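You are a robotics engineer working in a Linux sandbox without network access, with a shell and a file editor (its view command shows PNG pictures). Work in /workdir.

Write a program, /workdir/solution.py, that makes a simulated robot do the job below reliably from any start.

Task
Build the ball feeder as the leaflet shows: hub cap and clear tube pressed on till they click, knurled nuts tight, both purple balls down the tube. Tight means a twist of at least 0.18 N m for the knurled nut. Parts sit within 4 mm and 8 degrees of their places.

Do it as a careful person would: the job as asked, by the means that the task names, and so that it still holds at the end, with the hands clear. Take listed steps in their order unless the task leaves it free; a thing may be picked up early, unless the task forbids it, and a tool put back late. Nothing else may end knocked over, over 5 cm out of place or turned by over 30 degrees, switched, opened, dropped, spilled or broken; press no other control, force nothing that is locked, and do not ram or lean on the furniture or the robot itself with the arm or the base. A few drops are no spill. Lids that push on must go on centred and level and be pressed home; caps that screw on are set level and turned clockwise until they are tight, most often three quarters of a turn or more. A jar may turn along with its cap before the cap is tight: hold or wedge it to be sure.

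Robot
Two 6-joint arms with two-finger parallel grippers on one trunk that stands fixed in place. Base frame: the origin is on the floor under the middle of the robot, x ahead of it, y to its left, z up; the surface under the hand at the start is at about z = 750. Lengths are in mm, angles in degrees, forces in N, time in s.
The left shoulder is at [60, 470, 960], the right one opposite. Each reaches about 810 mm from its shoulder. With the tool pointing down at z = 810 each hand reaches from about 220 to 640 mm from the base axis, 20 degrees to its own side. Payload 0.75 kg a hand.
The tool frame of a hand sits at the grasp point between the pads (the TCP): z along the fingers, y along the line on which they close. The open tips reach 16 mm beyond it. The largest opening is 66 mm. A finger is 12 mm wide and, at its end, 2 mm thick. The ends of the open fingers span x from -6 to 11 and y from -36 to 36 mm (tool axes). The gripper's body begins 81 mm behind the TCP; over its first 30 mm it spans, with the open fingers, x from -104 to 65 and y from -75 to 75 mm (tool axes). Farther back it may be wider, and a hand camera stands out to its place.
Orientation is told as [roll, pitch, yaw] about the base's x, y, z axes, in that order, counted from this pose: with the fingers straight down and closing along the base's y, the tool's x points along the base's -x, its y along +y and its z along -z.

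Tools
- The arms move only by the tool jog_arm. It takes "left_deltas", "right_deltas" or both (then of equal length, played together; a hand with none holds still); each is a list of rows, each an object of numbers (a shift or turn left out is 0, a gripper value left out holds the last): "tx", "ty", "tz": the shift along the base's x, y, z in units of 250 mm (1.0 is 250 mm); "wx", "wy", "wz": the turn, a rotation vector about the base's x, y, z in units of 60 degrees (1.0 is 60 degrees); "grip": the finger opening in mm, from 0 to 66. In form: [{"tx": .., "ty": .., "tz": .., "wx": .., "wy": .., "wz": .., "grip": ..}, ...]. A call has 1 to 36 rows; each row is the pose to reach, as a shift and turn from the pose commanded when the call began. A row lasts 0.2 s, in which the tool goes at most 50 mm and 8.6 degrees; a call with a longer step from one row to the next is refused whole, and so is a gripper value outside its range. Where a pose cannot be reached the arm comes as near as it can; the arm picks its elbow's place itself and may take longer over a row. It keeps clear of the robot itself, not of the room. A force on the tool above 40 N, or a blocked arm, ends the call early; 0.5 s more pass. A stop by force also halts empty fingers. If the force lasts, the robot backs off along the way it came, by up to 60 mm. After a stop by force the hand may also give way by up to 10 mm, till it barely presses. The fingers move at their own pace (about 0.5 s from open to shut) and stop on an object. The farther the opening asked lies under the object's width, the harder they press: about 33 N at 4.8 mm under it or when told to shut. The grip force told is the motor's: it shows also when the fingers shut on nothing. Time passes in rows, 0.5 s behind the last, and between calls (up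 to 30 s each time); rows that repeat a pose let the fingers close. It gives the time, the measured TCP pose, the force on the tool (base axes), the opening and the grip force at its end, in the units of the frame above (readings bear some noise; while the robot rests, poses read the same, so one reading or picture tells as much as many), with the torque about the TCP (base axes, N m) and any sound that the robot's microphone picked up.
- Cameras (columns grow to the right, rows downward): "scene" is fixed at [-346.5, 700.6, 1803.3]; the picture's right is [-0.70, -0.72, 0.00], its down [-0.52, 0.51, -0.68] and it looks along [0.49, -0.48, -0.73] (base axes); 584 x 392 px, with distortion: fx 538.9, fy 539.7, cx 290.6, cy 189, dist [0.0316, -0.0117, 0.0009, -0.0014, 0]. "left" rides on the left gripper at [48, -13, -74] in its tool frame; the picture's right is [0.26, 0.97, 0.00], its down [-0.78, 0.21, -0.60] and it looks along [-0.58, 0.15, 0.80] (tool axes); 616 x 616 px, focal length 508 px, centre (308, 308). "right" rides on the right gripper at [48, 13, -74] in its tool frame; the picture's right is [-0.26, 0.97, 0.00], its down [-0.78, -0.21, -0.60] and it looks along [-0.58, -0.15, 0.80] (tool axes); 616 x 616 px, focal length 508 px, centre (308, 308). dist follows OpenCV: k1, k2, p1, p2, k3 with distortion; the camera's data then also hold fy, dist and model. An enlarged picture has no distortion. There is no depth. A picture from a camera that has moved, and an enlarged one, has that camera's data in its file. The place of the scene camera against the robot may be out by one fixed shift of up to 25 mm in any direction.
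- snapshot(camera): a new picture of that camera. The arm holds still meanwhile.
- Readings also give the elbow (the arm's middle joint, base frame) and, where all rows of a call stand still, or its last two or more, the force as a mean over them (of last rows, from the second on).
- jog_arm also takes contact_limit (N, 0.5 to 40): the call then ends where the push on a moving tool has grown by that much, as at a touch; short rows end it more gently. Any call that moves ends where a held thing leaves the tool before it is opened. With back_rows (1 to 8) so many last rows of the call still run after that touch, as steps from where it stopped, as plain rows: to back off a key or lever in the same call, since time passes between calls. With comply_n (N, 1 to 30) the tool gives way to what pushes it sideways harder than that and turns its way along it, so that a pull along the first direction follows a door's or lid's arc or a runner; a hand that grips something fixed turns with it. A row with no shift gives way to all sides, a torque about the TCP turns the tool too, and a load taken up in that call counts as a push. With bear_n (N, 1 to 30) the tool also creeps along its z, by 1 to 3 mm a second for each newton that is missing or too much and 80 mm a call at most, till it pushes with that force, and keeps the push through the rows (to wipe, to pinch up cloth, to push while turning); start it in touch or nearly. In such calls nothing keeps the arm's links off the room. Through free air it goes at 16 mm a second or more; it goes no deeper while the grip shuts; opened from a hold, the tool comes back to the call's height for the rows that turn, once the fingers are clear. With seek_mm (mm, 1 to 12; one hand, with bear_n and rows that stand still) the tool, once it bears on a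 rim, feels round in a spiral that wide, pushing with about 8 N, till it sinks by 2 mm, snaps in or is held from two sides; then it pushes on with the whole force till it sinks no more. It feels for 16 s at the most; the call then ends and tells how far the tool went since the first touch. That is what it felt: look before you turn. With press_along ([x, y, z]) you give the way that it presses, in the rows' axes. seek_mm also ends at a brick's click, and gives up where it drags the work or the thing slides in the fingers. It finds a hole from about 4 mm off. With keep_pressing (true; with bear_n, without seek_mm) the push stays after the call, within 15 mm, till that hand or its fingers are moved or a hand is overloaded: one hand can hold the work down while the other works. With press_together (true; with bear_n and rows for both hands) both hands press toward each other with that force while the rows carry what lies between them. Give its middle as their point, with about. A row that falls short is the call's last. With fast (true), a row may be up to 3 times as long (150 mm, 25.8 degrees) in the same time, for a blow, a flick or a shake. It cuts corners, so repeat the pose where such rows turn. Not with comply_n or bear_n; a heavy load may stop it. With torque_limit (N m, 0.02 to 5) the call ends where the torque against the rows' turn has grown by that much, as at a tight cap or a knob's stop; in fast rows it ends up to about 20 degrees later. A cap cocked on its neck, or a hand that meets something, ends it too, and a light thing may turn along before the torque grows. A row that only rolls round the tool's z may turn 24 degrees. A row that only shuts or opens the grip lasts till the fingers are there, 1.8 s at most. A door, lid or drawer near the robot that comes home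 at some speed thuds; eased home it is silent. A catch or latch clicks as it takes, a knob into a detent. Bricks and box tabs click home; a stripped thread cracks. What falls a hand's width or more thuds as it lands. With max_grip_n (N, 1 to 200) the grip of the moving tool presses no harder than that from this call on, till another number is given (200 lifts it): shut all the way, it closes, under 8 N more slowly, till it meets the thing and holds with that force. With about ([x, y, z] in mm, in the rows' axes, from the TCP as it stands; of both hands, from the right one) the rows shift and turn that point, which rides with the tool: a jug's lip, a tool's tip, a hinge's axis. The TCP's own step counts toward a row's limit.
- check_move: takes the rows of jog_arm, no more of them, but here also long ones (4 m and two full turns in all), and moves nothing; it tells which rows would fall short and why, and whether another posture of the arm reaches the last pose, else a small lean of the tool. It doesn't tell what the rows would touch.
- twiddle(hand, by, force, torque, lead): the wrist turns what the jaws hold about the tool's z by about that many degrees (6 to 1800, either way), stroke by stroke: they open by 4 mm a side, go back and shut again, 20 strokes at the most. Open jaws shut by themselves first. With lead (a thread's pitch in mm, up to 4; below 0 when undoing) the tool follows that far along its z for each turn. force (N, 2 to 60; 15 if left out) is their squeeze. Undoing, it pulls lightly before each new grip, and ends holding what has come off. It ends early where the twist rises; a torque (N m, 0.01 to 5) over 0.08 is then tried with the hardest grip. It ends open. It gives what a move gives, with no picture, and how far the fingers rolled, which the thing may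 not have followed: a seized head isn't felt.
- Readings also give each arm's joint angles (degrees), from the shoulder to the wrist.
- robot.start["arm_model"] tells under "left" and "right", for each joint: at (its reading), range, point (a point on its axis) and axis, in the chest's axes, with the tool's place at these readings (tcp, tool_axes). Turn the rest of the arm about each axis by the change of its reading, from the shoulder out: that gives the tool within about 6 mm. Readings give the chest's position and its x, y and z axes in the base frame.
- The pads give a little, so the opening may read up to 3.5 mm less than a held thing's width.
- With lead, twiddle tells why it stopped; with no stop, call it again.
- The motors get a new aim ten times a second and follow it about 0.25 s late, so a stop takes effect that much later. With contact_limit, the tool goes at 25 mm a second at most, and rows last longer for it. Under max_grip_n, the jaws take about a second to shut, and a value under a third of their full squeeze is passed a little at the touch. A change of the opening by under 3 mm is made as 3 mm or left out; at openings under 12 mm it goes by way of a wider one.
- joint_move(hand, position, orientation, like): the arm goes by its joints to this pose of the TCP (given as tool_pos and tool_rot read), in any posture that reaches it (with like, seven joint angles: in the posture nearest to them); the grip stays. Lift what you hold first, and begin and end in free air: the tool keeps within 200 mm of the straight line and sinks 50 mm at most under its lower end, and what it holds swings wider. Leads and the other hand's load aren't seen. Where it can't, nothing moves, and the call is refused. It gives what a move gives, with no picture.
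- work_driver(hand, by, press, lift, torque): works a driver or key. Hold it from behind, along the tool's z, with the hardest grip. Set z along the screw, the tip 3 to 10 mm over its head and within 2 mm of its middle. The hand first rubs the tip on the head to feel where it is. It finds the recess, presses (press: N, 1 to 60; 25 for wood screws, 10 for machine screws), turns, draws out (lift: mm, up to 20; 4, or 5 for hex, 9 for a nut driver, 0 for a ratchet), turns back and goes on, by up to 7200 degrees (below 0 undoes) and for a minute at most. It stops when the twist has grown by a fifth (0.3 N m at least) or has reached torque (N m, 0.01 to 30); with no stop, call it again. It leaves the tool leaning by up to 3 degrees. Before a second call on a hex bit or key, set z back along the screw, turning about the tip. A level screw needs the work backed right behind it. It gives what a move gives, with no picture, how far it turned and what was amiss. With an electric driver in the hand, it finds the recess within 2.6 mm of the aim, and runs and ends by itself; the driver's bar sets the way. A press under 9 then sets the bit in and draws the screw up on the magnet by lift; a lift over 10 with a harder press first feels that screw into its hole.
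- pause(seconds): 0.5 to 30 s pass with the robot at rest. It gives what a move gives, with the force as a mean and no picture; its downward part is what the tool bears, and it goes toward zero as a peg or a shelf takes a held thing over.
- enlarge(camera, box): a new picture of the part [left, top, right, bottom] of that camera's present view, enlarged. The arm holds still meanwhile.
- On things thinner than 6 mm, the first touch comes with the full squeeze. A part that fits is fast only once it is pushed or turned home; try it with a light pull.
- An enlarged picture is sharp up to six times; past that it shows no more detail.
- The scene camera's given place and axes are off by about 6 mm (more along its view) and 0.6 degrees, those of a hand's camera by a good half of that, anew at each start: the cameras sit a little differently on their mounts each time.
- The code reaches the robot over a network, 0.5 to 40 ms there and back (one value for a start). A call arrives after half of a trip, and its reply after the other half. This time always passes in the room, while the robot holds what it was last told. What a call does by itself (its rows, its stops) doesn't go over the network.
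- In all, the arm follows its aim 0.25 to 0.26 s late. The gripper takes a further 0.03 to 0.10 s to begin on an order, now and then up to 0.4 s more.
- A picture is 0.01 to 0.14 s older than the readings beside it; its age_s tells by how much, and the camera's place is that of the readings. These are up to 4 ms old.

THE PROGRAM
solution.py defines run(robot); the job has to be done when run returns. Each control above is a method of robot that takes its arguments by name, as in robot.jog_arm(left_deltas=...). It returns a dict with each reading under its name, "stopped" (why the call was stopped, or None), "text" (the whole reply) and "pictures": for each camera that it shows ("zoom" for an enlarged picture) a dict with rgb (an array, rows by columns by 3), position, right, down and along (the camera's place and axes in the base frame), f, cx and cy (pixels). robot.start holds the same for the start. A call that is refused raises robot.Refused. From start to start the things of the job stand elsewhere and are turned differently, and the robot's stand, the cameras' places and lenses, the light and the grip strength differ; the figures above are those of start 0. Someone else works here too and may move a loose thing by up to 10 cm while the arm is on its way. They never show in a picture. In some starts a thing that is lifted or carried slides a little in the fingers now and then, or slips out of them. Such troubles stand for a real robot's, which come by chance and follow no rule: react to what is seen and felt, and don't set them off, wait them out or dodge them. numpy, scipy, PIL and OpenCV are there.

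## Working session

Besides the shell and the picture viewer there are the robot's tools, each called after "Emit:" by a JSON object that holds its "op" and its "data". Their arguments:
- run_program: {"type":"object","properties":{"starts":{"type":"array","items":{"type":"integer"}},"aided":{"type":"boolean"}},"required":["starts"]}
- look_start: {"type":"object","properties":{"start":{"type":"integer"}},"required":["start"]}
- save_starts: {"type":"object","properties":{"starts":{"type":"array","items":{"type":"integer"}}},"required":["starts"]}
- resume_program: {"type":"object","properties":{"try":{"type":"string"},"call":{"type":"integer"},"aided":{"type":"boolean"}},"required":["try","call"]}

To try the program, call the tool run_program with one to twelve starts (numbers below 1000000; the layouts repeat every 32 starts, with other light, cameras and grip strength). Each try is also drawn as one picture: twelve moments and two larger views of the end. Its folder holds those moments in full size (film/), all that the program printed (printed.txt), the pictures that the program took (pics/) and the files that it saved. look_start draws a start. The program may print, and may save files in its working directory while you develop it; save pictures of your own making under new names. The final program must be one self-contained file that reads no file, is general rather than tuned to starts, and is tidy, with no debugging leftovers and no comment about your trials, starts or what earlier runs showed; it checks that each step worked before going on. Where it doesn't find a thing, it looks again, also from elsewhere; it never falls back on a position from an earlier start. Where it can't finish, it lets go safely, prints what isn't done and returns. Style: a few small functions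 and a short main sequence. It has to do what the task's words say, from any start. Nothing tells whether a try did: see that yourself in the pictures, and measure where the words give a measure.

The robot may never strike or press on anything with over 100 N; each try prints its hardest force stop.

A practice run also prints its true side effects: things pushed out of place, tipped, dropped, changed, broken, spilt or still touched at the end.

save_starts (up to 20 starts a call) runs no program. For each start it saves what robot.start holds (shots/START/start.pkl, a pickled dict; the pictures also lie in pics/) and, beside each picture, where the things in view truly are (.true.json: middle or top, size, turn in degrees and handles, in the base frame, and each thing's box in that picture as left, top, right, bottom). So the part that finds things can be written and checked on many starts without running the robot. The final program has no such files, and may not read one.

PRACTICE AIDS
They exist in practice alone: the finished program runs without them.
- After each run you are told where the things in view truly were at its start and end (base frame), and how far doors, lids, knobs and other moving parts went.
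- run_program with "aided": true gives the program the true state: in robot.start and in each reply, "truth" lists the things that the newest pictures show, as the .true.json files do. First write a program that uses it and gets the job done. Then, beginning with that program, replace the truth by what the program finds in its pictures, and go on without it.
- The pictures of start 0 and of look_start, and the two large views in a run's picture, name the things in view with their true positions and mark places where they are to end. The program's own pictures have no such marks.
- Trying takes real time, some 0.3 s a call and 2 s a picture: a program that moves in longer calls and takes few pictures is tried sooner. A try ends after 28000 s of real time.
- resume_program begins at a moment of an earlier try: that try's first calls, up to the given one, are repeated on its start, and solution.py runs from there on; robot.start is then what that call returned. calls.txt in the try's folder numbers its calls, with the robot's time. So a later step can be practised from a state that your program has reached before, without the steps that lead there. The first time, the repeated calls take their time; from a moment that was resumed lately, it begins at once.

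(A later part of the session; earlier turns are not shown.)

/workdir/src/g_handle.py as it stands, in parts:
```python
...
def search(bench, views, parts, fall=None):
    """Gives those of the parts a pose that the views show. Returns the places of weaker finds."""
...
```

```bash
cd /workdir && cat src/e_bench.py src/g_handle.py
```

```text
# ---------------------------------------------------------------- the bench

SIGHT_LINE = unit(np.array([-.38, 0, .95]))
# For the left arm (mirrored for the right): the point looked at, its distance, yaw and tilt.
BASE_VIEWS = [((-20, 0, 20), 290, -70, -10), ((-30, 20, 20), 290, 5, 10)]
MAT_VIEWS = [((-150, 40, 0), 330, -50, -18), ((-20, 190, 0), 330, -10, 0),
             ((-165, 170, 0), 330, -40, -22), ((-150, 320, 0), 330, 30, -15),
             ((-30, 360, 0), 330, -20, -10)]


class Part:
    """One part of the kit, and its seat on the part that takes it (its host; None is the base).

    The entry is how far above its seat the part first meets something. T is its pose if that is
    known, the hold its pose in the hand, and the leads are places where to look for it.
    The fall is where it slipped out, and the failures are the arms and tool poses of failed grips.
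    It is placed once it was let go on its seat, and mounted once it was seen there.
    """

    def __init__(self, name, host, seat, entry):
        self.name, self.kind, self.host, self.seat, self.entry = name, KINDS[name], host, seat, entry
        self.T, self.hold, self.fall, self.leads, self.failures = None, None, None, [], []
        self.placed = self.mounted = False

    @property
    def middle(self):
        return carry(self.T, self.kind.shape.middle)


def kit():
    """The parts in the leaflet's order."""
    servo = Part("servo", None, pose((0, 10, 18), (0, 0, -90)), 25.5)
    bridge = Part("bridge", None, pose((32, 0, 56), (0, 0, 90)), 43)
    tube = Part("tube", bridge, pose((0, 0, 28)), 7)
    return [servo, Part("chute", None, pose((-22, -37.1, 18), (0, 0, -90)), 3),
            Part("shelf", None, pose((32, 0, 51), (0, 0, 90)), 48),
            Part("wheel", servo, pose((10, 0, 39)), 37), Part("cap", servo, pose((10, 0, 69)), 7),
            bridge, *[Part("nut", None, pose((*post, 90)), 9) for post in POSTS],
            tube, *[Part("ball", tube, pose((0, 0, 53)), 0) for _ in range(2)]]


def shift_base(views, T, step, others, riders):
    """Shifts and turns the base by a few such steps, to where its outline suits the wood's colour."""
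    shifts, options = patch(3 * step, step * .75), []
    for angle in np.arange(-3, 4) * step * .6:
        U = T @ spin(angle)
        hiding = others + [(shape, U @ V) for shape, V in riders]
        sums = [view.contrast(SLAB, U, "wood", shifts, hiding, step) for view in views]
        worth = sum(total for total, _ in sums) / (sum(count for _, count in sums) + 50)
        worth -= .01 * (norm(shifts, axis=1) + abs(angle)) / step
        options.append((worth.max(), pose(shifts[worth.argmax()]) @ U))
    return max(options, key=lambda option: option[0])[1]


class Bench:
    """What is known of the work place, and looking and moving about in it."""

    def __init__(self, robot):
        self.robot, self.arms = robot, [Arm(robot, "left"), Arm(robot, "right")]
        self.base, self.parts, self.busy, self.blocked = np.eye(4), kit(), self.arms[0], []

    def things(self, but=()):
        """The shape and pose of all that stands on the bench."""
        return [(BASE, self.base), (FITTINGS, np.eye(4))] + [
            (p.kind.shape, p.T) for p in self.parts if p.T is not None and p not in but]

    def loose(self):
        """The parts that are neither placed nor in a hand."""
        return [p for p in self.parts if not p.placed and all(arm.held is not p for arm in self.arms)]

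    def perched(self, part):
        """Whether the part was last seen up on the work."""
        return part.T is not None and BASE.distance(carry(inv(self.base) @ part.T, part.kind.skin)) < 5

    def seat(self, part):
        return (part.host.T if part.host else self.base) @ part.seat

    def clearance(self, points, but=(), reach=30.):
        """How near the points come to the bench or to anything on it."""
        return self.distance(points, but, min(reach, elevation(points)))

    def distance(self, points, but, reach):
        """How near the points come to the things on the bench; reach if they stay farther off."""
        low, high = points.min(0), points.max(0)
        for shape, T in self.things(but) + [(BACK_OF_TABLE, np.eye(4))]:
            middle = carry(T, shape.middle)
            if norm(middle - np.clip(middle, low, high)) < shape.radius + reach:
                reach = shape.distance(carry(inv(T), points), reach)
        return reach

    def load(self, arm):
        """Points on the hand and on what it holds, in the tool frame."""
        points = [PALM_SKIN, hand_skin(arm.gap)[::4]]
        if arm.held:
            points.append(carry(arm.held.hold, arm.held.kind.skin))
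        return np.vstack(points)

    def travel(self, arm, goal, grip=OPEN):
        """Goes to the joint angles in an arc that is high enough, with the other arm out of the way."""
        for other in self.arms:
            if other is not arm:
                self.park(other)
        self.busy = arm
        self.arc(arm, goal, None if arm.held else grip)

    def arc(self, arm, goal, grip=None):
        load, ends, options = self.load(arm), np.array([arm.angles, goal]), []
        heights = arm.tool(ends)[:, 2, 3]
        levers = np.radians(norm(forward(ends)[:, :2, 3], axis=1))
        for level in (0, 70, 100, 130, 170, 210, 250, 300):
            tops = ends - np.outer(np.maximum(level - heights, 0) / levers, np.eye(6)[1])
            path = between(tops, 2.5)
            gaps = [self.clearance(carry(T, load)) for T in arm.tool(path)] + [7 * arm.room(path).min()]
            options.append((min(gaps), -level, tops))
            if min(gaps) > 25:
                break
        tops = max(options, key=lambda option: option[:2])[2]
        arm.follow(between([ends[0], *tops, ends[1]]), grip=grip)

    def park(self, arm):
        goal = np.array([-8 * arm.sign, 5, 85, 0, 90, 0])
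        if np.abs(arm.angles - goal).max() > 5:
            self.arc(arm, goal)

    def aim(self, arm, point, distance, yaw, tilt, lowest=0):
        """Joint angles from which the camera sees the point well, turned about as wished."""
        wishes = [(abs(a) / 30 + abs(b - tilt) / 10, hand_pose(yaw + a, b))
                  for a in range(-180, 180, 15) for b in np.r_[tilt, -40:51:10]]
        costs, poses = map(np.array, zip(*wishes))
        poses[:, :3, 3] = point - poses[:, :3, :3] @ (arm.mount[:3, 3] * (1, 0, 1) + distance * SIGHT_LINE)
        angles, load = arm.joints(poses), self.load(arm)
        costs = costs + arm.strain(angles) + np.where(poses[:, 2, 3] < lowest, np.inf, 0)
        for i in np.argsort(costs)[:np.isfinite(costs).sum()]:
            if self.clearance(carry(poses[i], load)) > 22:
                return angles[i]
        return None

    def look(self, arm, box=None):
        """Takes a picture and lets its grid lines refine the arm's calibration."""
        view = arm.picture(box)
        fix = fix_camera(view, view.grid_lines(), view.T, (2, .5))
        say("   look", fix and offset(fix[0], view.T))
        if fix:
            arm.add_fix(view.angles, *fix)
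            arm.place(view)
        return view

    def anchor(self, arm, view, reach):
        """Fixes a camera that is far off: the grid gives all but whole steps, the base gives those."""
        lines = view.grid_lines()
        fix = len(lines[0]) > 400 and fix_camera(view, lines, rough_camera(view, lines), (10, 2))
        if not fix:
            return False
        steps, scores = np.arange(-reach, reach + 1, GRID), []
        shifts = [pose((x, y, 0)) for x in steps for y in steps]
        for shift in shifts:
            view.T = shift @ fix[0]
            total, count = view.contrast(SLAB, np.eye(4), "wood", np.zeros((1, 3)), band=4)
            scores.append(total[0] / (count + 150))
        best = np.argsort(scores)[::-1]
        if scores[best[0]] < .35 or scores[best[0]] < 1.15 * scores[best[1]]:
            return False
        arm.add_fix(view.angles, shifts[best[0]] @ fix[0], fix[1])
        return True

    def calibrate(self, arm):
        """Finds the base from high up, then views it from several sides."""
        views = []
        for x, y, yaw in ((300, 130, -20), (340, 40, -30), (270, 200, -15), (380, 120, -40), (300, 0, 0)):
            T = pose((x, y * arm.sign, 1060) - arm.shoulder) @ hand_pose(yaw * arm.sign)
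            self.travel(arm, backward(T))
            views.append(arm.picture())
            if self.anchor(arm, views[-1], 220):
                break
        else:
            raise Trouble("the feeder's base was not found")
        for point, distance, yaw, tilt in BASE_VIEWS:
            point = np.multiply(point, (1, arm.sign, 1))
            self.travel(arm, self.aim(arm, point, distance, yaw * arm.sign, tilt, 150))
            views.append(arm.picture())
            self.anchor(arm, views[-1], 40)
        views += self.sweep(arm)
        if not arm.learn_mount(views[:4]) and not arm.learn_mount(views[4:]):
            raise Trouble("the %s camera does not show its fingers" % arm.side)
        for view in views:
            arm.place(view)
        return views

    def sweep(self, arm, turn=0):
        """Views of this arm's half of the mat."""
        views = []
        for point, distance, yaw, tilt in MAT_VIEWS:
            point = np.multiply(point, (1, arm.sign, 1))
            goal = self.aim(arm, point, distance, (yaw + turn) * arm.sign, tilt, 150)
            if goal is not None:
                self.travel(arm, goal)
                views.append(self.look(arm))
        return views

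    def nearest_arm(self, point):
        return min(self.arms, key=lambda arm: norm(arm.calibration[12:14] - point[:2]))

    def view_round(self, arm, point, distance, turns, tilt=0):
        """Views of the point from several sides."""
        x, y = point[:2] - arm.calibration[12:14]
        views = []
        for turn in turns:
            goal = self.aim(arm, point, distance, np.degrees(np.arctan2(y, x)) + turn, tilt, 70)
            if goal is not None:
                self.travel(arm, goal)
                views.append(self.look(arm))
        return views

    def follow_base(self, views, searches=((), (3, 1.5), (8, 4, 2), (12, 12, 8, 4, 2), (32, 20, 12, 8, 4, 2))):
        """Fits the base, which may have slid, with all that is mounted on it. Gives the share that fits."""
        mounted = [part for part in self.parts if part.mounted and part.T is not None]
        riders = [(part.kind.shape, inv(self.base) @ part.T) for part in mounted if part.name != "tube"]
        others, results = self.things(mounted)[1:], []
        for steps in searches:
            T = self.base
            for step in steps:
                T = shift_base(views, T, step, others, riders)
            results.append(fit(views, BASE, T, (3, 3, .01, .01, .01, 2), (4, 3, 2, 1.5, 1, .7, .5), others,
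                               riders=riders))
            say("   base", offset(results[-1][0], self.base)[[0, 1, 5]], "at", offset(results[-1][0], np.eye(4))[[0, 1, 5]], "met %.2f" % results[-1][1])
            if results[-1][1] > .7:
                break
        return max(results, key=lambda result: result[1])

    def check_base(self, view):
        """Lets the base follow a view that shows it well. False if the view speaks against its pose."""
        if len(view.outline(BASE, self.base, self.things()[1:])[0]) < 100:
            return True
        T, met = self.follow_base([view], [()])
        if met > .72:
            self.move_base(T)
        return met > .45

    def find_base(self):
        """Views the work from two sides with an empty hand, from more if the base is not clear."""
        arm = min(self.arms, key=lambda arm: (arm.held is not None, arm is not self.busy))
        for distance, turns in ((270, (30, -35)), (350, (-60, 0, 55))):
            views = self.view_round(arm, carry(self.base, (0, 0, 30)), distance, turns)
            T, met = self.follow_base(views)
            if met > .55:
                self.move_base(T)
                return views
        raise Trouble("the feeder's base was not found")

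    def allow_slide(self):
        for arm in self.arms:
            arm.allow_slide()

    def move_base(self, T):
        for part in self.parts:
            if part.mounted and part.T is not None:
                part.T = T @ inv(self.base) @ part.T
        self.base = T


# ---------------------------------------------------------------- looking for parts, picking and placing

FINE = (2, 1.5, 1, .7, .5, .4)


def search(bench, views, parts, fall=None):
    """Gives those of the parts a pose that the views show. Returns the places of weaker finds."""
    kind, others = parts[0].kind, bench.things(parts)
    finds = Search(views, kind, others).finds()
    if fall is not None and not (finds and finds[0][0] > CLEAR):
        finds += [(.75 * score, T) for score, T in TumbleSearch(views, kind, others, fall).finds()]
        finds.sort(key=lambda find: -find[0])
    say("search", kind.name, *["%.2f %s %.0f |" % (s, T[:3, 3].round(1), lean(T)) for s, T in finds[:4]])
    sure = [T for score, T in finds if score > FOUND][:len(parts)]
    for part, T in zip(parts, sorted(sure, key=lambda T: -T[1, 3])):
        part.T = T
    return [carry(T, kind.shape.middle) for score, T in finds[len(sure):] if score > SUSPECT][:2]


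def survey(bench, views):
    """Seeks all loose parts whose place is not known in these views."""
    for kind in KINDS.values():
        missing = [part for part in bench.loose() if part.kind is kind and part.T is None]
        suspects = search(bench, views, missing) if missing else []
        for part in missing:
            part.leads = suspects[:]


def locate(bench, part):
    """Measures a loose part from near by. If it is not there, looks all over the bench from new sides."""
    fallen = part.fall is not None
    part.leads = [part.fall] * fallen + part.leads
    for turn in (0, -50, 45, None):
        for _ in range(5):
            if part.T is None and not part.leads:
                break
            spot = part.leads.pop(0) if part.T is None else part.middle
            distance, turns = (250, (-55, -5, 45)) if fallen else (200, (-40, 35))
            views = bench.view_round(bench.nearest_arm(spot), spot, distance + part.kind.shape.radius, turns)
            if bench.perched(part):
                score, part.T = refine(views, part.kind, part.T, bench.things([part]), (2, 2, 2, 3, 3, 3))
                if score > FOUND:
                    return
            part.T = None
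            search(bench, views, [part], spot if fallen else None)
            if part.T is not None and norm(part.middle - spot) < 30:
                return
        if turn is not None:
            survey(bench, [view for arm in bench.arms for view in bench.sweep(arm, turn)])
    raise Missing("the %s was not found" % part.name)


def track(bench, part, views):
    """Refines the pose of a loose part. Trouble if it is not where it was."""
    others = bench.things([part])
    score, T = refine(views, part.kind, part.T, others, (2, 2, .3, .5, .5, 3))
    say("   track %.2f" % score, offset(T, part.T))
    newest = agreement(views[-1:], part.kind, T, others)[0]
    if score < .8 * FOUND or newest < .15 or norm(offset(T, part.T)[:3]) > 6:
        raise Trouble("the %s is not where it was" % part.name)
    part.T = T


def opening(bench, part, tool, width):
    """The widest opening of the fingers that leaves them room round the part."""
    gaps = [min(width + margin, OPEN) for margin in (20, 15, 11, 8)]
    return max(gaps, key=lambda gap: min(finger_room(bench, part, part.T, tool, gap), (gap - width) / 2.5))


def line_up(arm, goal, points, tolerance, tries, leeway=1.5):
    """Corrects the tool's pose till the points that ride with it are over their places.

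    They may stay too high by the leeway, or where the hand stands on something.
    """
    for attempt in range(tries):
        if arm.force[2] > 9:
            goal = above(goal, max(0, arm.tool()[2, 3] + .5 - goal[2, 3]))
            arm.relax()
        errors = carry(goal, points) - carry(arm.tool(), points)
        say("   line_up %.2f" % norm(errors[:, :2], axis=1).max(), errors.mean(0), offset(goal, arm.tool())[3:])
        if norm(errors[:, :2], axis=1).max() < tolerance * (1 + attempt / 6) and errors[:, 2].mean() > -leeway:
            break
        arm.correct(.8 * offset(goal, arm.tool()))


def pick(bench, arm, part, grip):
    """Grips the part and lifts it."""
    hold, width = inv(part.kind.grips[grip]), part.kind.widths[grip]

    def tool(back=0):
        return part.T @ inv(hold) @ pose((0, 0, -back))

    bench.travel(arm, arm.joints(tool(APPROACH)))
    views = [bench.look(arm)]
    track(bench, part, views)
    arm.straight(tool(30), pace=14)
    views.append(bench.look(arm))
    track(bench, part, views)
    gap = opening(bench, part, tool(), width)
    arm.straight(tool(14), grip=gap)
    arm.straight(tool(), pace=6)
    line_up(arm, tool(), [PAD], 1.2, 5)
    before = inv(arm.tool()) @ part.T
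    arm.grip(0, 2)
    say("   closed", arm.gap, arm.reply[arm.side + "_grasp_force"], "moved", offset(before @ inv(part.T) @ arm.tool(), np.eye(4)))
    if not width - 5.5 < arm.gap < width + 2:
        arm.grip(gap)
        arm.straight(tool(APPROACH))
        raise Trouble("the grip missed the " + part.name)
    part.hold = part.grasp = squared(moved(before, offset(inv(arm.tool()) @ part.T, before) / 2), hold)
    arm.held, part.T, part.width, part.leads, part.fall = part, None, arm.gap, [part.middle], None
    arm.straight(above(arm.tool(), max(45, part.entry + 10)))


def squared(hold, wish):
    """The hold once the fingers have centred the part and turned it square to their pads."""
    step = offset(hold @ inv(wish) @ pose(PAD), pose(PAD)) * (1, 0, 1, 0, 1, 0)
    return moved(pose(PAD), step) @ pose(-PAD) @ wish


def check_hold(arm, view):
    """Measures how the part lies in the fingers, where it may have been caught aslant or have slid."""
    part, view = arm.held, copy(view)
    view.T, view.fingers = inv(arm.tool(view.angles)) @ view.T, view.fingers[:2]
    score, part.hold = polish([view], part.kind, part.grasp, (), (.6, .15, .6, .2, 1.5, .2), FINE, PAD)
    say("   hold %.2f" % score, offset(part.hold @ inv(part.grasp) @ pose(PAD), pose(PAD)), "gap", arm.gap)
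    for angle in (-4, 4):
        guess = pose(PAD, (angle, 0, 0)) @ pose(-PAD) @ part.grasp
        other, T = polish([view], part.kind, guess, (), (.6, .15, .6, 3, 1.5, 3), FINE, PAD)
        if other > max(score + .05, FOUND):
            say("   ASLANT %.2f" % other, offset(T @ inv(part.grasp) @ pose(PAD), pose(PAD)))
            score, part.hold, part.grasp = other, T, T
    shifts, guesses, slides = patch(10.5, 1.5)[:, [0, 2, 1]], [], []
    for pitch in range(-32, 33, 4) if part.name != "ball" else [0]:
        T = pose(PAD, (0, pitch, 0)) @ pose(-PAD) @ part.grasp
        worth = agreement([view], part.kind, T, (), shifts, 1.5) - .002 * (norm(shifts, axis=1) + abs(pitch) / 2)
        guesses.append((worth.max(), pose(shifts[worth.argmax()]) @ T))
    for _, guess in sorted(guesses, key=lambda guess: -guess[0])[:3]:
        other, T = polish([view], part.kind, guess, (), (2, .15, 2, .2, 4, .2), FINE, PAD)
        slides.append((other - .005 * norm(offset(T, part.grasp)[3:]), T))
    other, T = max(slides, key=lambda slide: slide[0])
    say("   other %.2f" % other)
    if other > max(score + .12, FOUND):
        say("   SLID %.2f" % other, offset(T @ inv(part.grasp) @ pose(PAD), pose(PAD)))
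        part.hold = part.grasp = T


def headroom(arm, goal):
    """How far above the goal the held part has to stay for the hand to be clear of the mat."""
    tool = goal @ inv(arm.held.hold)
    return max(0, 8 - elevation(carry(tool, PALM.corners)), -elevation(carry(tool, FINGER_TIP)))


def holding_costs(bench, arm, goal, lift):
    """For each like pose of the goal, what it costs to bring the part there as it is held."""
    part = arm.held
    drops = np.array([headroom(arm, T) for T in goal @ part.kind.symmetry])
    likes = np.array([above(T, drop) for T, drop in zip(goal @ part.kind.symmetry, drops)])
    tools = likes @ inv(part.hold)
    costs = np.where(tools[:, 2, 2] < 0, reach_costs(arm, tools, lift) + drops / 4, np.inf)
    costs[costs > costs.min() + 6] = np.inf
    for i in np.flatnonzero(np.isfinite(costs)):
        room = finger_room(bench, part, likes[i], tools[i], arm.gap + 9)
        costs[i] += crowding(max(1, room)) + 3 * max(0, 1 - room)
    return costs


def best_way(bench, arm, goal, lift):
    """The turn from the goal to the like pose that suits the hand best."""
    costs = holding_costs(bench, arm, goal, lift)
    if not np.isfinite(costs.min()):
        raise Trouble("the %s cannot be brought there as it is held" % arm.held.name)
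    return arm.held.kind.symmetry[costs.argmin()]


def let_go(bench, arm):
    """Opens the fingers as far as there is room, and backs away."""
    arm.relax()
    part, tool = arm.held, arm.tool()
    part.T, arm.held = tool @ part.hold, None
    arm.grip(opening(bench, part, tool, arm.gap + 1.5), 2)
    arm.straight(tool @ pose((0, 0, -15)), above(tool @ pose((0, 0, -45)), 25))


def lower_to(arm, goal, force=6.):
    """Lowers the tool to the goal, unless the force holds it up. Gives the height that is left."""
    for _ in range(12):
        height = arm.tool()[2, 3] - goal[2, 3]
        say("   lower", offset(arm.tool(), goal)[:3], "led %.1f" % (arm.tool()[2, 3] - arm.tool(arm.aimed)[2, 3]), arm.force)
        if height < .8 or arm.force[2] > force:
            break
        arm.shift(np.r_[0, 0, -np.clip(height + 2, 4, 20), 0, 0, 0])
    return arm.tool()[2, 3] - goal[2, 3]


def put_down(bench, arm, place):
    """Stands the part on the mat."""
    part = arm.held
    place = place @ best_way(bench, arm, place, 40)
    bench.travel(arm, arm.joints(above(place, headroom(arm, place) + 40) @ inv(part.hold)))
    check_hold(arm, bench.look(arm))
    place = above(place, headroom(arm, place))
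    arm.straight(above(place, 12) @ inv(part.hold))
    arm.aimed = arm.angles
    if lower_to(arm, above(place, -.5) @ inv(part.hold)) > 8:
        bench.blocked.append(carry(place, part.kind.skin))
        raise Trouble("something lies under the " + part.name)
    let_go(bench, arm)


def set_aside(bench, arm):
    """Puts what the hand holds down on the free place that it reaches best."""
    places = rest_places(bench, arm.held)
    if not places:
        raise Trouble("there is no room for the " + arm.held.name)
    put_down(bench, arm, min(places, key=lambda T: holding_costs(bench, arm, T, 40).min()))


def fetch(bench, part):
    """Gets the part into a hand that can bring it to its seat, by way of rests on the mat if need be."""
    for _ in range(4):
        locate(bench, part)
        arm, part.T, grip, rest = plan(bench, part)
        part.failures.append((bench.arms.index(arm), part.T @ part.kind.grips[grip]))
        pick(bench, arm, part, grip)
        part.failures.pop()
        if rest is None:
            return arm
        put_down(bench, arm, rest)
    raise Trouble("no grip brings the %s to its seat" % part.name)
```

```bash
cd /workdir && cat src/b_models.py; grep -n "def refine" -A32 src/c*.py | cut -d- -f3- | cut -c1-130; grep -n "^def fit" -A45 src/c*.py | cut -d- -f3- | cut -c1-130
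```

```text
# ---------------------------------------------------------------- the kit and the gripper

POSTS = [(32, 62), (32, -62)]
MAT = np.array([(-175, -340), (75, 340)])
TABLE_LEVEL = -7
GRID = 20

SLAB = Shape([box(-62, 62, -80, 80, 0, 18, .5)])
BASE = Shape(
    [*SLAB.solids, box(-14, 14, 30.6, 41.7, 18, 43.5, .3), box(-14, 14, -19, -10.6, 18, 43.5, .3),
     box(-14, -10.7, -10.6, 30.6, 18, 25.5), box(10.7, 14, -10.6, 30.6, 18, 25.5),
     box(-58.5, 14.6, -54, -51.4, 18, 21), box(-58.5, 14.6, -22.8, -20.2, 18, 21),
     box(-58.5, -55.9, -54, -20.2, 18, 21), box(12, 14.6, -54, -20.2, 18, 21)]
    + [lathe([(8, 18), (8, 51)], *post) for post in POSTS]
    + [lathe([(3, 51), (3, 97.8), (1.8, 99)], *post, 16) for post in POSTS])
SERVO = Shape([box(-20, 20, -10, 10, 0, 36, 1), box(-27, 27, -9, 9, 26, 28.5, .2),
               lathe([(9, 36), (9, 39)], 10), box(5.5, 14.5, -4.5, 4.5, 39, 55, .4),
               lathe([(2.5, 55), (2.5, 74.8), (1.3, 76)], 10, 0, 16),
               box(-17, -11, -4, 4, 36, 37.4)])
CHUTE = Shape([Solid([(x, y, z) for x in xs for y, z in ((-33, 0), (33, 0), (-33, a), (33, b))])
               for xs, a, b in (((-13.5, -10.7), 16, 28), ((10.7, 13.5), 16, 28),
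                                ((-10.7, 10.7), 5, 18.7))])
SHELF = Shape([box(-72, 72, -20, 20, 0, 5, .3)], [hole(3.6, 5, x) for x in (-62, 62)])
WHEEL = Shape([lathe([(46, 0), (46, 18)], sides=64), lathe([(9.5, 18), (9.5, 29.2), (8.7, 30)])],
              [hole(3, 30)] + [hole(10.5, 18, *c) for c in ((32, 0), (0, 32), (-32, 0), (0, -32))])
CAP = Shape([lathe([(9, 0), (9, 12), (7, 14)])])
BRIDGE = Shape([box(-72, 72, -17, 17, 20.5, 27.5, .3),
                lathe([(16.5, 27.5), (16.5, 34.3), (15.8, 35)], sides=32)]
               + [lathe([(8, 0), (8, 20.5)], x) for x in (-62, 62)],
               [hole(13.5, 35), hole(3.55, 27.5, -62), hole(3.55, 27.5, 62)])
NUT = Shape([lathe([(13, 5), (13, 13.2), (12.2, 14)], sides=32), lathe([(5.4, 0), (5.4, 5)])],
            [hole(3.3, 14)])
TUBE = Shape([lathe([(13, 0), (13, 52)], sides=32)])
BALL = Shape([lathe([(9.5 * np.sin(a), 9.5 - 9.5 * np.cos(a)) for a in np.linspace(.1, 3.04, 11)])])
# What is fixed to the work board (the ball tray, the shelf's two rests) and the leaflet behind it.
FITTINGS = Shape([box(-130, -94, 208, 297, 0, 8, pitch=99)]
                 + [box(10, 60, y - 4, y + 4, 0, 8, pitch=99) for y in (-255, -185)]
                 + [Solid([(x, y, z) for y in (-245, 185)
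                           for x, z in ((82, -7), (278, 262), (330, -7))], 99)])
# The table beyond the work board, where other people's things stand.
BACK_OF_TABLE = Shape([Solid([(x, y, z) for x, y in corners for z in (TABLE_LEVEL, 115)], 999) for corners in (
    ((125, 900), (125, 460), (245, 200), (700, 200), (700, 900)),
    ((220, -245), (220, -440), (700, -440), (700, -245)), ((100, -440), (100, -900), (700, -900), (700, -440)))])

FINGERS_DOWN = np.diag([-1., 1, -1, 1])
PAD, TIP = np.array([3.3, 0, 12]), np.array([3.3, 0, 16.1])
FINGER_TIP = [(-1.65, 0, 16.1), (8.33, 0, 16.1), (-1.65, 1.9, 16.1), (8.33, 1.9, 16.1),
              (-17.2, 4.25, -28), (19, 4.25, -28), (-20, 21.3, -28), (17.1, 21.3, -28)]
FINGER_ROOT = FINGER_TIP[4:] + [(x, y, z) for x in (-28, 28) for y in (6, 28) for z in (-46, -74)]


def finger(side, corners):
    return Solid(np.array(corners) * (1, side, 1), 1.)


FINGERS = {side: Shape([finger(side, FINGER_TIP), finger(side, FINGER_ROOT)]) for side in (-1, 1)}
FINGER_SKIN = {side: shape.skin(3) for side, shape in FINGERS.items()}
PALM = Shape([box(*size, pitch=99) for size in (
    (-22, 30, -75, 75, -101, -74), (30, 66, -25, 25, -96, -71), (-112, -20, -25, 25, -140, -96),
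    (-40, 40, -40, 40, -240, -101))])
PALM_SKIN = PALM.skin(9)
HAND_POINTS = np.vstack([PALM.corners] + [(FINGERS[1].skin(18) + (0, 33, 0)) * (1, k, 1) for k in (-1, 1)])


def hand_skin(gap):
    """Points on the gripper's fingers, in the tool frame."""
    return np.vstack([FINGER_SKIN[side] + (0, side * gap / 2, 0) for side in (-1, 1)])


def finger_tips(gap):
    """Points on the edges of the fingers' front parts."""
    return np.vstack([FINGERS[side].solids[0].edges[::2, :3] + (0, side * gap / 2, 0) for side in (-1, 1)])


def hand_pose(yaw, tilt=0):
    """Fingers down, the camera looking toward yaw; a tilt points the fingers that way too."""
    return spin(yaw) @ pose(turn=(0, -tilt, 0)) @ FINGERS_DOWN


def spins(step):
    return np.array([spin(angle) for angle in range(0, 360, step)])


def roll(angle):
    return pose(turn=(angle, 0, 0))


class Kind:
    """One sort of part: its looks, the turns that leave it alike, its ways to lie and to be gripped.

    A grip is a point for the pads, turns of the part's y axis that give closing lines, a width and
    a cost; shallow grips cost more. It lies rolled about its x axis, and can be stood rolled so.
    """

    def __init__(self, name, shape, colour, symmetry, grips, rolls=(0,), marks=(), stands=()):
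        self.name, self.shape, self.colour, self.symmetry = name, shape, colour, symmetry
        self.skin, self.round, self.marks = shape.skin(4), len(symmetry) > 4, marks
        self.postures, self.stands = [roll(a) for a in rolls], [roll(a) for a in (0, *stands)]
        self.chances = [1] + [.93] * (len(rolls) - 1)
        grips = [(pose(point) @ line @ hand_pose(0, tilt) @ pose(-PAD), width, cost)
                 for point, lines, width, cost in grips for line in lines for tilt in range(-180, 180, 5)]
        grips = [(T, width, cost) for T, width, cost in grips
                 if shape.distance(carry(T, finger_tips(width + 3)), 1) > -.3]
        self.grips, self.widths, self.grip_costs = map(np.array, zip(*grips))


ROUND, ALONG_Y, BOTH_Y, BOTH_X = spins(10), spins(360), spins(180), spin(90) @ spins(180)
END_FOR_END = pose((0, 0, 52)) @ roll(180)
MAKESHIFT = 10  # the cost of a grip that only serves to turn a fallen part over
KINDS = {kind.name: kind for kind in [
    Kind("wheel", WHEEL, "yellow", spins(90),
         [((0, 0, 24), ROUND[:9], 19, 0), ((0, 0, 25.5), ROUND[:9], 19, 1)]),
    Kind("servo", SERVO, "black", spins(360),
         [((x, 0, z), BOTH_Y, 20, (z - 23) / 8) for x in (0, 8) for z in (23, 29)] + [((10, 0, 48), spins(90), 9, 2)],
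         (0, 90, -90), [("white", (-14, 0, 37.4)), ("brass", (10, 0, 50))]),
    Kind("chute", CHUTE, "red", spins(360),
         [((0, y, 13), BOTH_X, 27, -y / 20) for y in (0, -12)]
         + [((0, y, 11 + y / 11), roll(95) @ BOTH_Y, 22 + y / 5.5, MAKESHIFT) for y in (-18, 0, 18)],
         stands=(-90,)),
    Kind("shelf", SHELF, "pale", spins(180),
         [((x, 0, z), ALONG_Y, 40, abs(x) / 80 + .9 * (z + .5))
          for x in (-54, -20, 0, 20, 54) for z in (-.5, 2.5, 5.5, 7.3)]),
    Kind("bridge", BRIDGE, "blue", spins(180),
         [((x, 0, z), ALONG_Y, 34, abs(x) / 80 + .6 * (z - 20))
          for x in (-54, -25, 0, 25, 54) for z in (20, 25.5)]
         + [((0, 0, z), BOTH_X[:1], 33, MAKESHIFT) for z in (33, 34.5)]
         + [((x, 0, 9), BOTH_X[:1], 16, MAKESHIFT + 1) for x in (-62, 62)], stands=(90,)),
    Kind("cap", CAP, "red", ROUND,
         [((0, 0, 8), ALONG_Y, 18, 0), ((2, 0, 9), ALONG_Y, 18, 2), ((0, 0, 6), ALONG_Y, 18, MAKESHIFT)],
         (0, 40, 90, 180), stands=(90,)),
    Kind("nut", NUT, "brass", ROUND,
         [((0, 0, z), ALONG_Y, 26, .7 * abs(z - 7)) for z in (6, 7.5, 10, 13)], (0, 90, 180), stands=(90,)),
    Kind("ball", BALL, "purple", ROUND, [((0, 0, 7.5), ALONG_Y, 19, 0), ((0, 0, 9.5), ALONG_Y, 19, 2)]),
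    Kind("tube", TUBE, "haze", np.r_[ROUND, END_FOR_END @ ROUND],
         [((0, 0, z), ALONG_Y, 26, 0) for z in (30, 40)], (90, 0), stands=(90,))]}
src/cc_find.py:65:def refine(views, kind, T, others, doubt):
    """Polishes a pose that is nearly right, or else some millimetres off."""
    results = [polish(views, kind, T, others, doubt)]
    if results[0][0] < CLEAR:
        results.append(polish(views, kind, climb(views, kind, T, others), others, doubt))
    return max(results, key=lambda result: result[0])


def colour_votes(view, colour):
    mask = cv2.morphologyEx(view.mask(colour), cv2.MORPH_OPEN, np.ones((3, 3)))
    return (mask[1::3, 1::3] / np.float32(127.5) - 1) * view.unhidden()


class Search:
    """Looks for one kind of part in some views, among other things that are known."""
    HEIGHTS = (0,)

    def __init__(self, views, kind, others):
        self.views, self.kind, self.others = views, kind, others
        self.votes = {view: self.vote(view) for view in views}
        inward = kind.shape.middle - kind.skin
        self.points = (kind.skin + unit(inward + 1e-6))[::len(kind.skin) // 120 + 1]

    def vote(self, view):
        """For every third pixel 1 if it has the colour, -1 if not, 0 if it shows something known."""
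        votes = colour_votes(view, self.kind.colour)
        uv = np.argwhere(votes > 0)[:, ::-1] * 3. + 1
        level = 0 if self.kind.colour in ("haze", "black", "brass") else 12
        ground = view.ground(uv, level)
        votes[votes > 0] *= view.shows(ground, self.others, 2) & (ground[:, 0] > WORK_AREA[0, 0] - level)
        return votes

    def support(self, views, points):
src/c_view.py:216:def fit(views, shape, guess, doubt, widths=(3, 2, 1.5, 1, .7), others=(), pivot=None, riders=()):
    """Fits the shape's edges to the views. Gives the pose, and the share of its outline that was met.

    The doubts say how far it may have shifted and turned about the pivot; the widths (mm) how far
    edges are sought. Riders are further shapes, posed in its frame.
    """
    first = frame = pose(carry(guess, shape.middle) if pivot is None else pivot)
    T, prior, met = guess, np.diag(np.array(doubt, float) ** -2), np.zeros(1)
    for width in widths:
        H, b, met = prior.copy(), -prior @ offset(frame, first), [np.zeros(1)]
        group = [(shape, T)] + [(rider, T @ U) for rider, U in riders]
        for view, k in product(views, range(len(group))):
            points, uv, normals, _, bold = view.outline(*group[k], [*others, *group[:k], *group[k + 1:]])
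            if len(points) < 5:
                continue
            depth = (points - view.eye) @ view.T[:3, 2]
            pixel = np.median(depth) / view.f
            span = np.clip(round(width / pixel), 2, 24)
            error, strength = view.find_edges(uv, normals, span)
            slope = np.c_[normals, -dot(normals, uv - view.centre) / view.f] @ view.T[:3, :3].T
            slope *= view.f / depth[:, None]
            J = np.c_[slope, np.radians(np.cross(points - frame[:3, 3], slope))]
            weight = np.clip(strength / .35, 0, 1) ** 2 / (1 + (3 * error / span) ** 2) ** 2
            JW = J.T * weight * np.where(bold, 1, .5) / (1 + (.25 / pixel) ** 2)
            H, b = H + JW @ J, b + JW @ error
            met.append(((np.abs(error) < max(1, .35 / pixel)) & (strength > .15))[bold])
        frame = moved(frame, np.linalg.solve(H, b))
        T = frame @ inv(first) @ guess
    return T, np.concatenate(met).mean()
```

```bash
cd /workdir && for f in runs/02[4-8]_start*/log.txt; do python3 - "$f" <<'E'
import sys,re
f=sys.argv[1]; out=[]; cur=None
for l in open(f):
    if '===== tighten' in l: cur=[]; out.append(cur)
    elif '=====' in l: cur=None
    m=re.search(r' nut (\d\.\d\d) \[([^\]]*)\]',l)
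    if m and cur is not None: cur.append(float(m.group(2).split()[2]))
print(f[5:18], *["n%d first %.1f last %.1f min %.1f maxstep %.1f |"%(len(c),c[0],c[-1],min(c),max(abs(a-b) for a,b in zip(c,c[1:]))) for c in out if len(c)>2])
E
done; grep -n "^FOUND\|^CLEAR\|FOUND," src/*.py | head -3; sed -n '1,64p' src/cc_find.py
```

```text
024_start11/l n17 first 88.6 last 83.1 min 83.0 maxstep 0.7 | n20 first 89.5 last 83.3 min 83.3 maxstep 0.8 |
024_start14/l n17 first 88.9 last 83.1 min 82.8 maxstep 0.8 | n17 first 89.9 last 84.0 min 83.8 maxstep 0.9 |
024_start2/lo n25 first 90.1 last 84.4 min 83.8 maxstep 0.8 | n33 first 89.7 last 83.8 min 83.6 maxstep 0.6 |
024_start3/lo n29 first 89.0 last 83.7 min 83.1 maxstep 0.6 | n33 first 89.3 last 83.2 min 83.2 maxstep 0.6 |
024_start6/lo n53 first 89.0 last 83.4 min 83.0 maxstep 1.0 | n33 first 89.2 last 83.3 min 83.2 maxstep 0.7 |
024_start7/lo n21 first 89.2 last 83.7 min 83.7 maxstep 0.8 | n18 first 89.4 last 83.5 min 83.4 maxstep 0.8 |
025_start2/lo
026_start16/l n65 first 90.0 last 83.3 min 83.1 maxstep 0.6 | n38 first 87.6 last 83.2 min 83.2 maxstep 1.3 |
026_start17/l
026_start18/l n25 first 89.0 last 83.3 min 83.2 maxstep 0.6 | n17 first 90.2 last 83.4 min 83.2 maxstep 0.7 |
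026_start19/l
026_start20/l n22 first 88.3 last 82.2 min 82.2 maxstep 0.8 | n22 first 89.4 last 83.3 min 83.3 maxstep 3.1 |
026_start21/l n21 first 88.6 last 83.3 min 83.0 maxstep 1.1 | n17 first 89.2 last 84.6 min 83.5 maxstep 1.4 |
027_start19/l
028_start0/lo n25 first 88.3 last 79.4 min 79.1 maxstep 3.7 |
028_start1/lo n24 first 90.1 last 83.1 min 82.9 maxstep 0.9 | n17 first 89.0 last 83.3 min 83.2 maxstep 0.9 |
028_start4/lo n17 first 88.5 last 83.1 min 83.1 maxstep 1.1 | n29 first 89.2 last 82.9 min 82.9 maxstep 0.5 |
028_start49/l n25 first 88.8 last 83.3 min 83.2 maxstep 0.6 | n17 first 89.3 last 83.1 min 83.1 maxstep 0.7 |
028_start5/lo n29 first 89.2 last 83.4 min 83.4 maxstep 0.5 | n31 first 88.6 last 83.2 min 83.0 maxstep 0.8 |
028_start8/lo n17 first 88.6 last 83.4 min 83.1 maxstep 0.8 | n30 first 89.5 last 83.8 min 83.8 maxstep 0.6 |
src/cc_find.py:6:FOUND, SUSPECT, CLEAR = .45, .22, .65  # scores of a fit
src/h_mount.py:130:    views, best = bench.find_base(), (FOUND, None)


# ---------------------------------------------------------------- finding the parts

WORK_AREA = np.array([(-188, -440), (105, 500)])
FOUND, SUSPECT, CLEAR = .45, .22, .65  # scores of a fit


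def floor_under(points, margin=0):
    """The height of the mat or the table under each point."""
    on_mat = ((points[..., :2] > MAT[0] - margin) & (points[..., :2] < MAT[1] + margin)).all(-1)
    return np.where(on_mat, 0, TABLE_LEVEL)


def elevation(points):
    """How near the points come to the mat or the table."""
    return (points[:, 2] - floor_under(points, 2)).min()


def resting(shape, turn, spot):
    """The pose of the shape, turned so, with its middle over the spot and lying on the bench."""
    T = pose(np.r_[spot[:2], 0]) @ turn @ pose(-shape.middle)
    return above(T, floor_under(np.asarray(spot)) - carry(T, shape.corners)[:, 2].min())


def patch(reach, step, heights=(0,)):
    """Shifts that cover a square."""
    steps = np.arange(-reach, reach + .01, step)
    return np.array([(x, y, z) for x in steps for y in steps for z in heights])


def best_views(views, shape, T, others, count):
    """The views that show most of the shape, and show it largest."""
    points = carry(T, shape.corners[::len(shape.corners) // 24 + 1])
    worth = [view.shows(points, others).mean() ** 3 / norm(points[0] - view.eye) for view in views]
    return [views[i] for i in np.argsort(worth)[::-1][:count] if worth[i] >= .05 * max(worth)]


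def climb(views, kind, T, others, steps=(3, 2.5, 2, 1.5)):
    """Shifts and turns the pose so that its silhouette parts the kind's colour from the rest."""
    turning = not kind.round or 10 < lean(T) < 170
    for step in steps:
        middle, options = carry(T, kind.shape.middle), []
        shifts = patch(2 * step, step * 2 / 3, np.arange(-2, 3) * step * .8)
        for angle in np.array([0, -1, 1] if turning else [0]) * 60 * step / kind.shape.radius:
            U = pose(middle) @ spin(angle) @ pose(-middle) @ T
            worth = agreement(views, kind, U, others, shifts, step) - .003 * np.abs(shifts[:, 2])
            options.append((worth.max(), pose(shifts[worth.argmax()]) @ U))
        T = max(options, key=lambda option: option[0])[1]
    return T


def agreement(views, kind, T, others, shifts=np.zeros((1, 3)), band=2.):
    """Up to 1 for each shift: how well the silhouette has the colour inside and none outside."""
    sums = [view.contrast(kind.shape, T, kind.colour, shifts, others, band) for view in views]
    return sum(total for total, _ in sums) / (sum(count for _, count in sums) + kind.shape.radius)


def polish(views, kind, T, others, doubt, widths=(3, 2, 1.5, 1, .7), pivot=None):
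    """Fits the edges; the score is high when colours and edges all agree with the pose."""
    T, met = fit(views, kind.shape, T, doubt, widths, others, pivot)
    return np.sqrt(met * max(agreement(views, kind, T, others)[0], 0)), T
```

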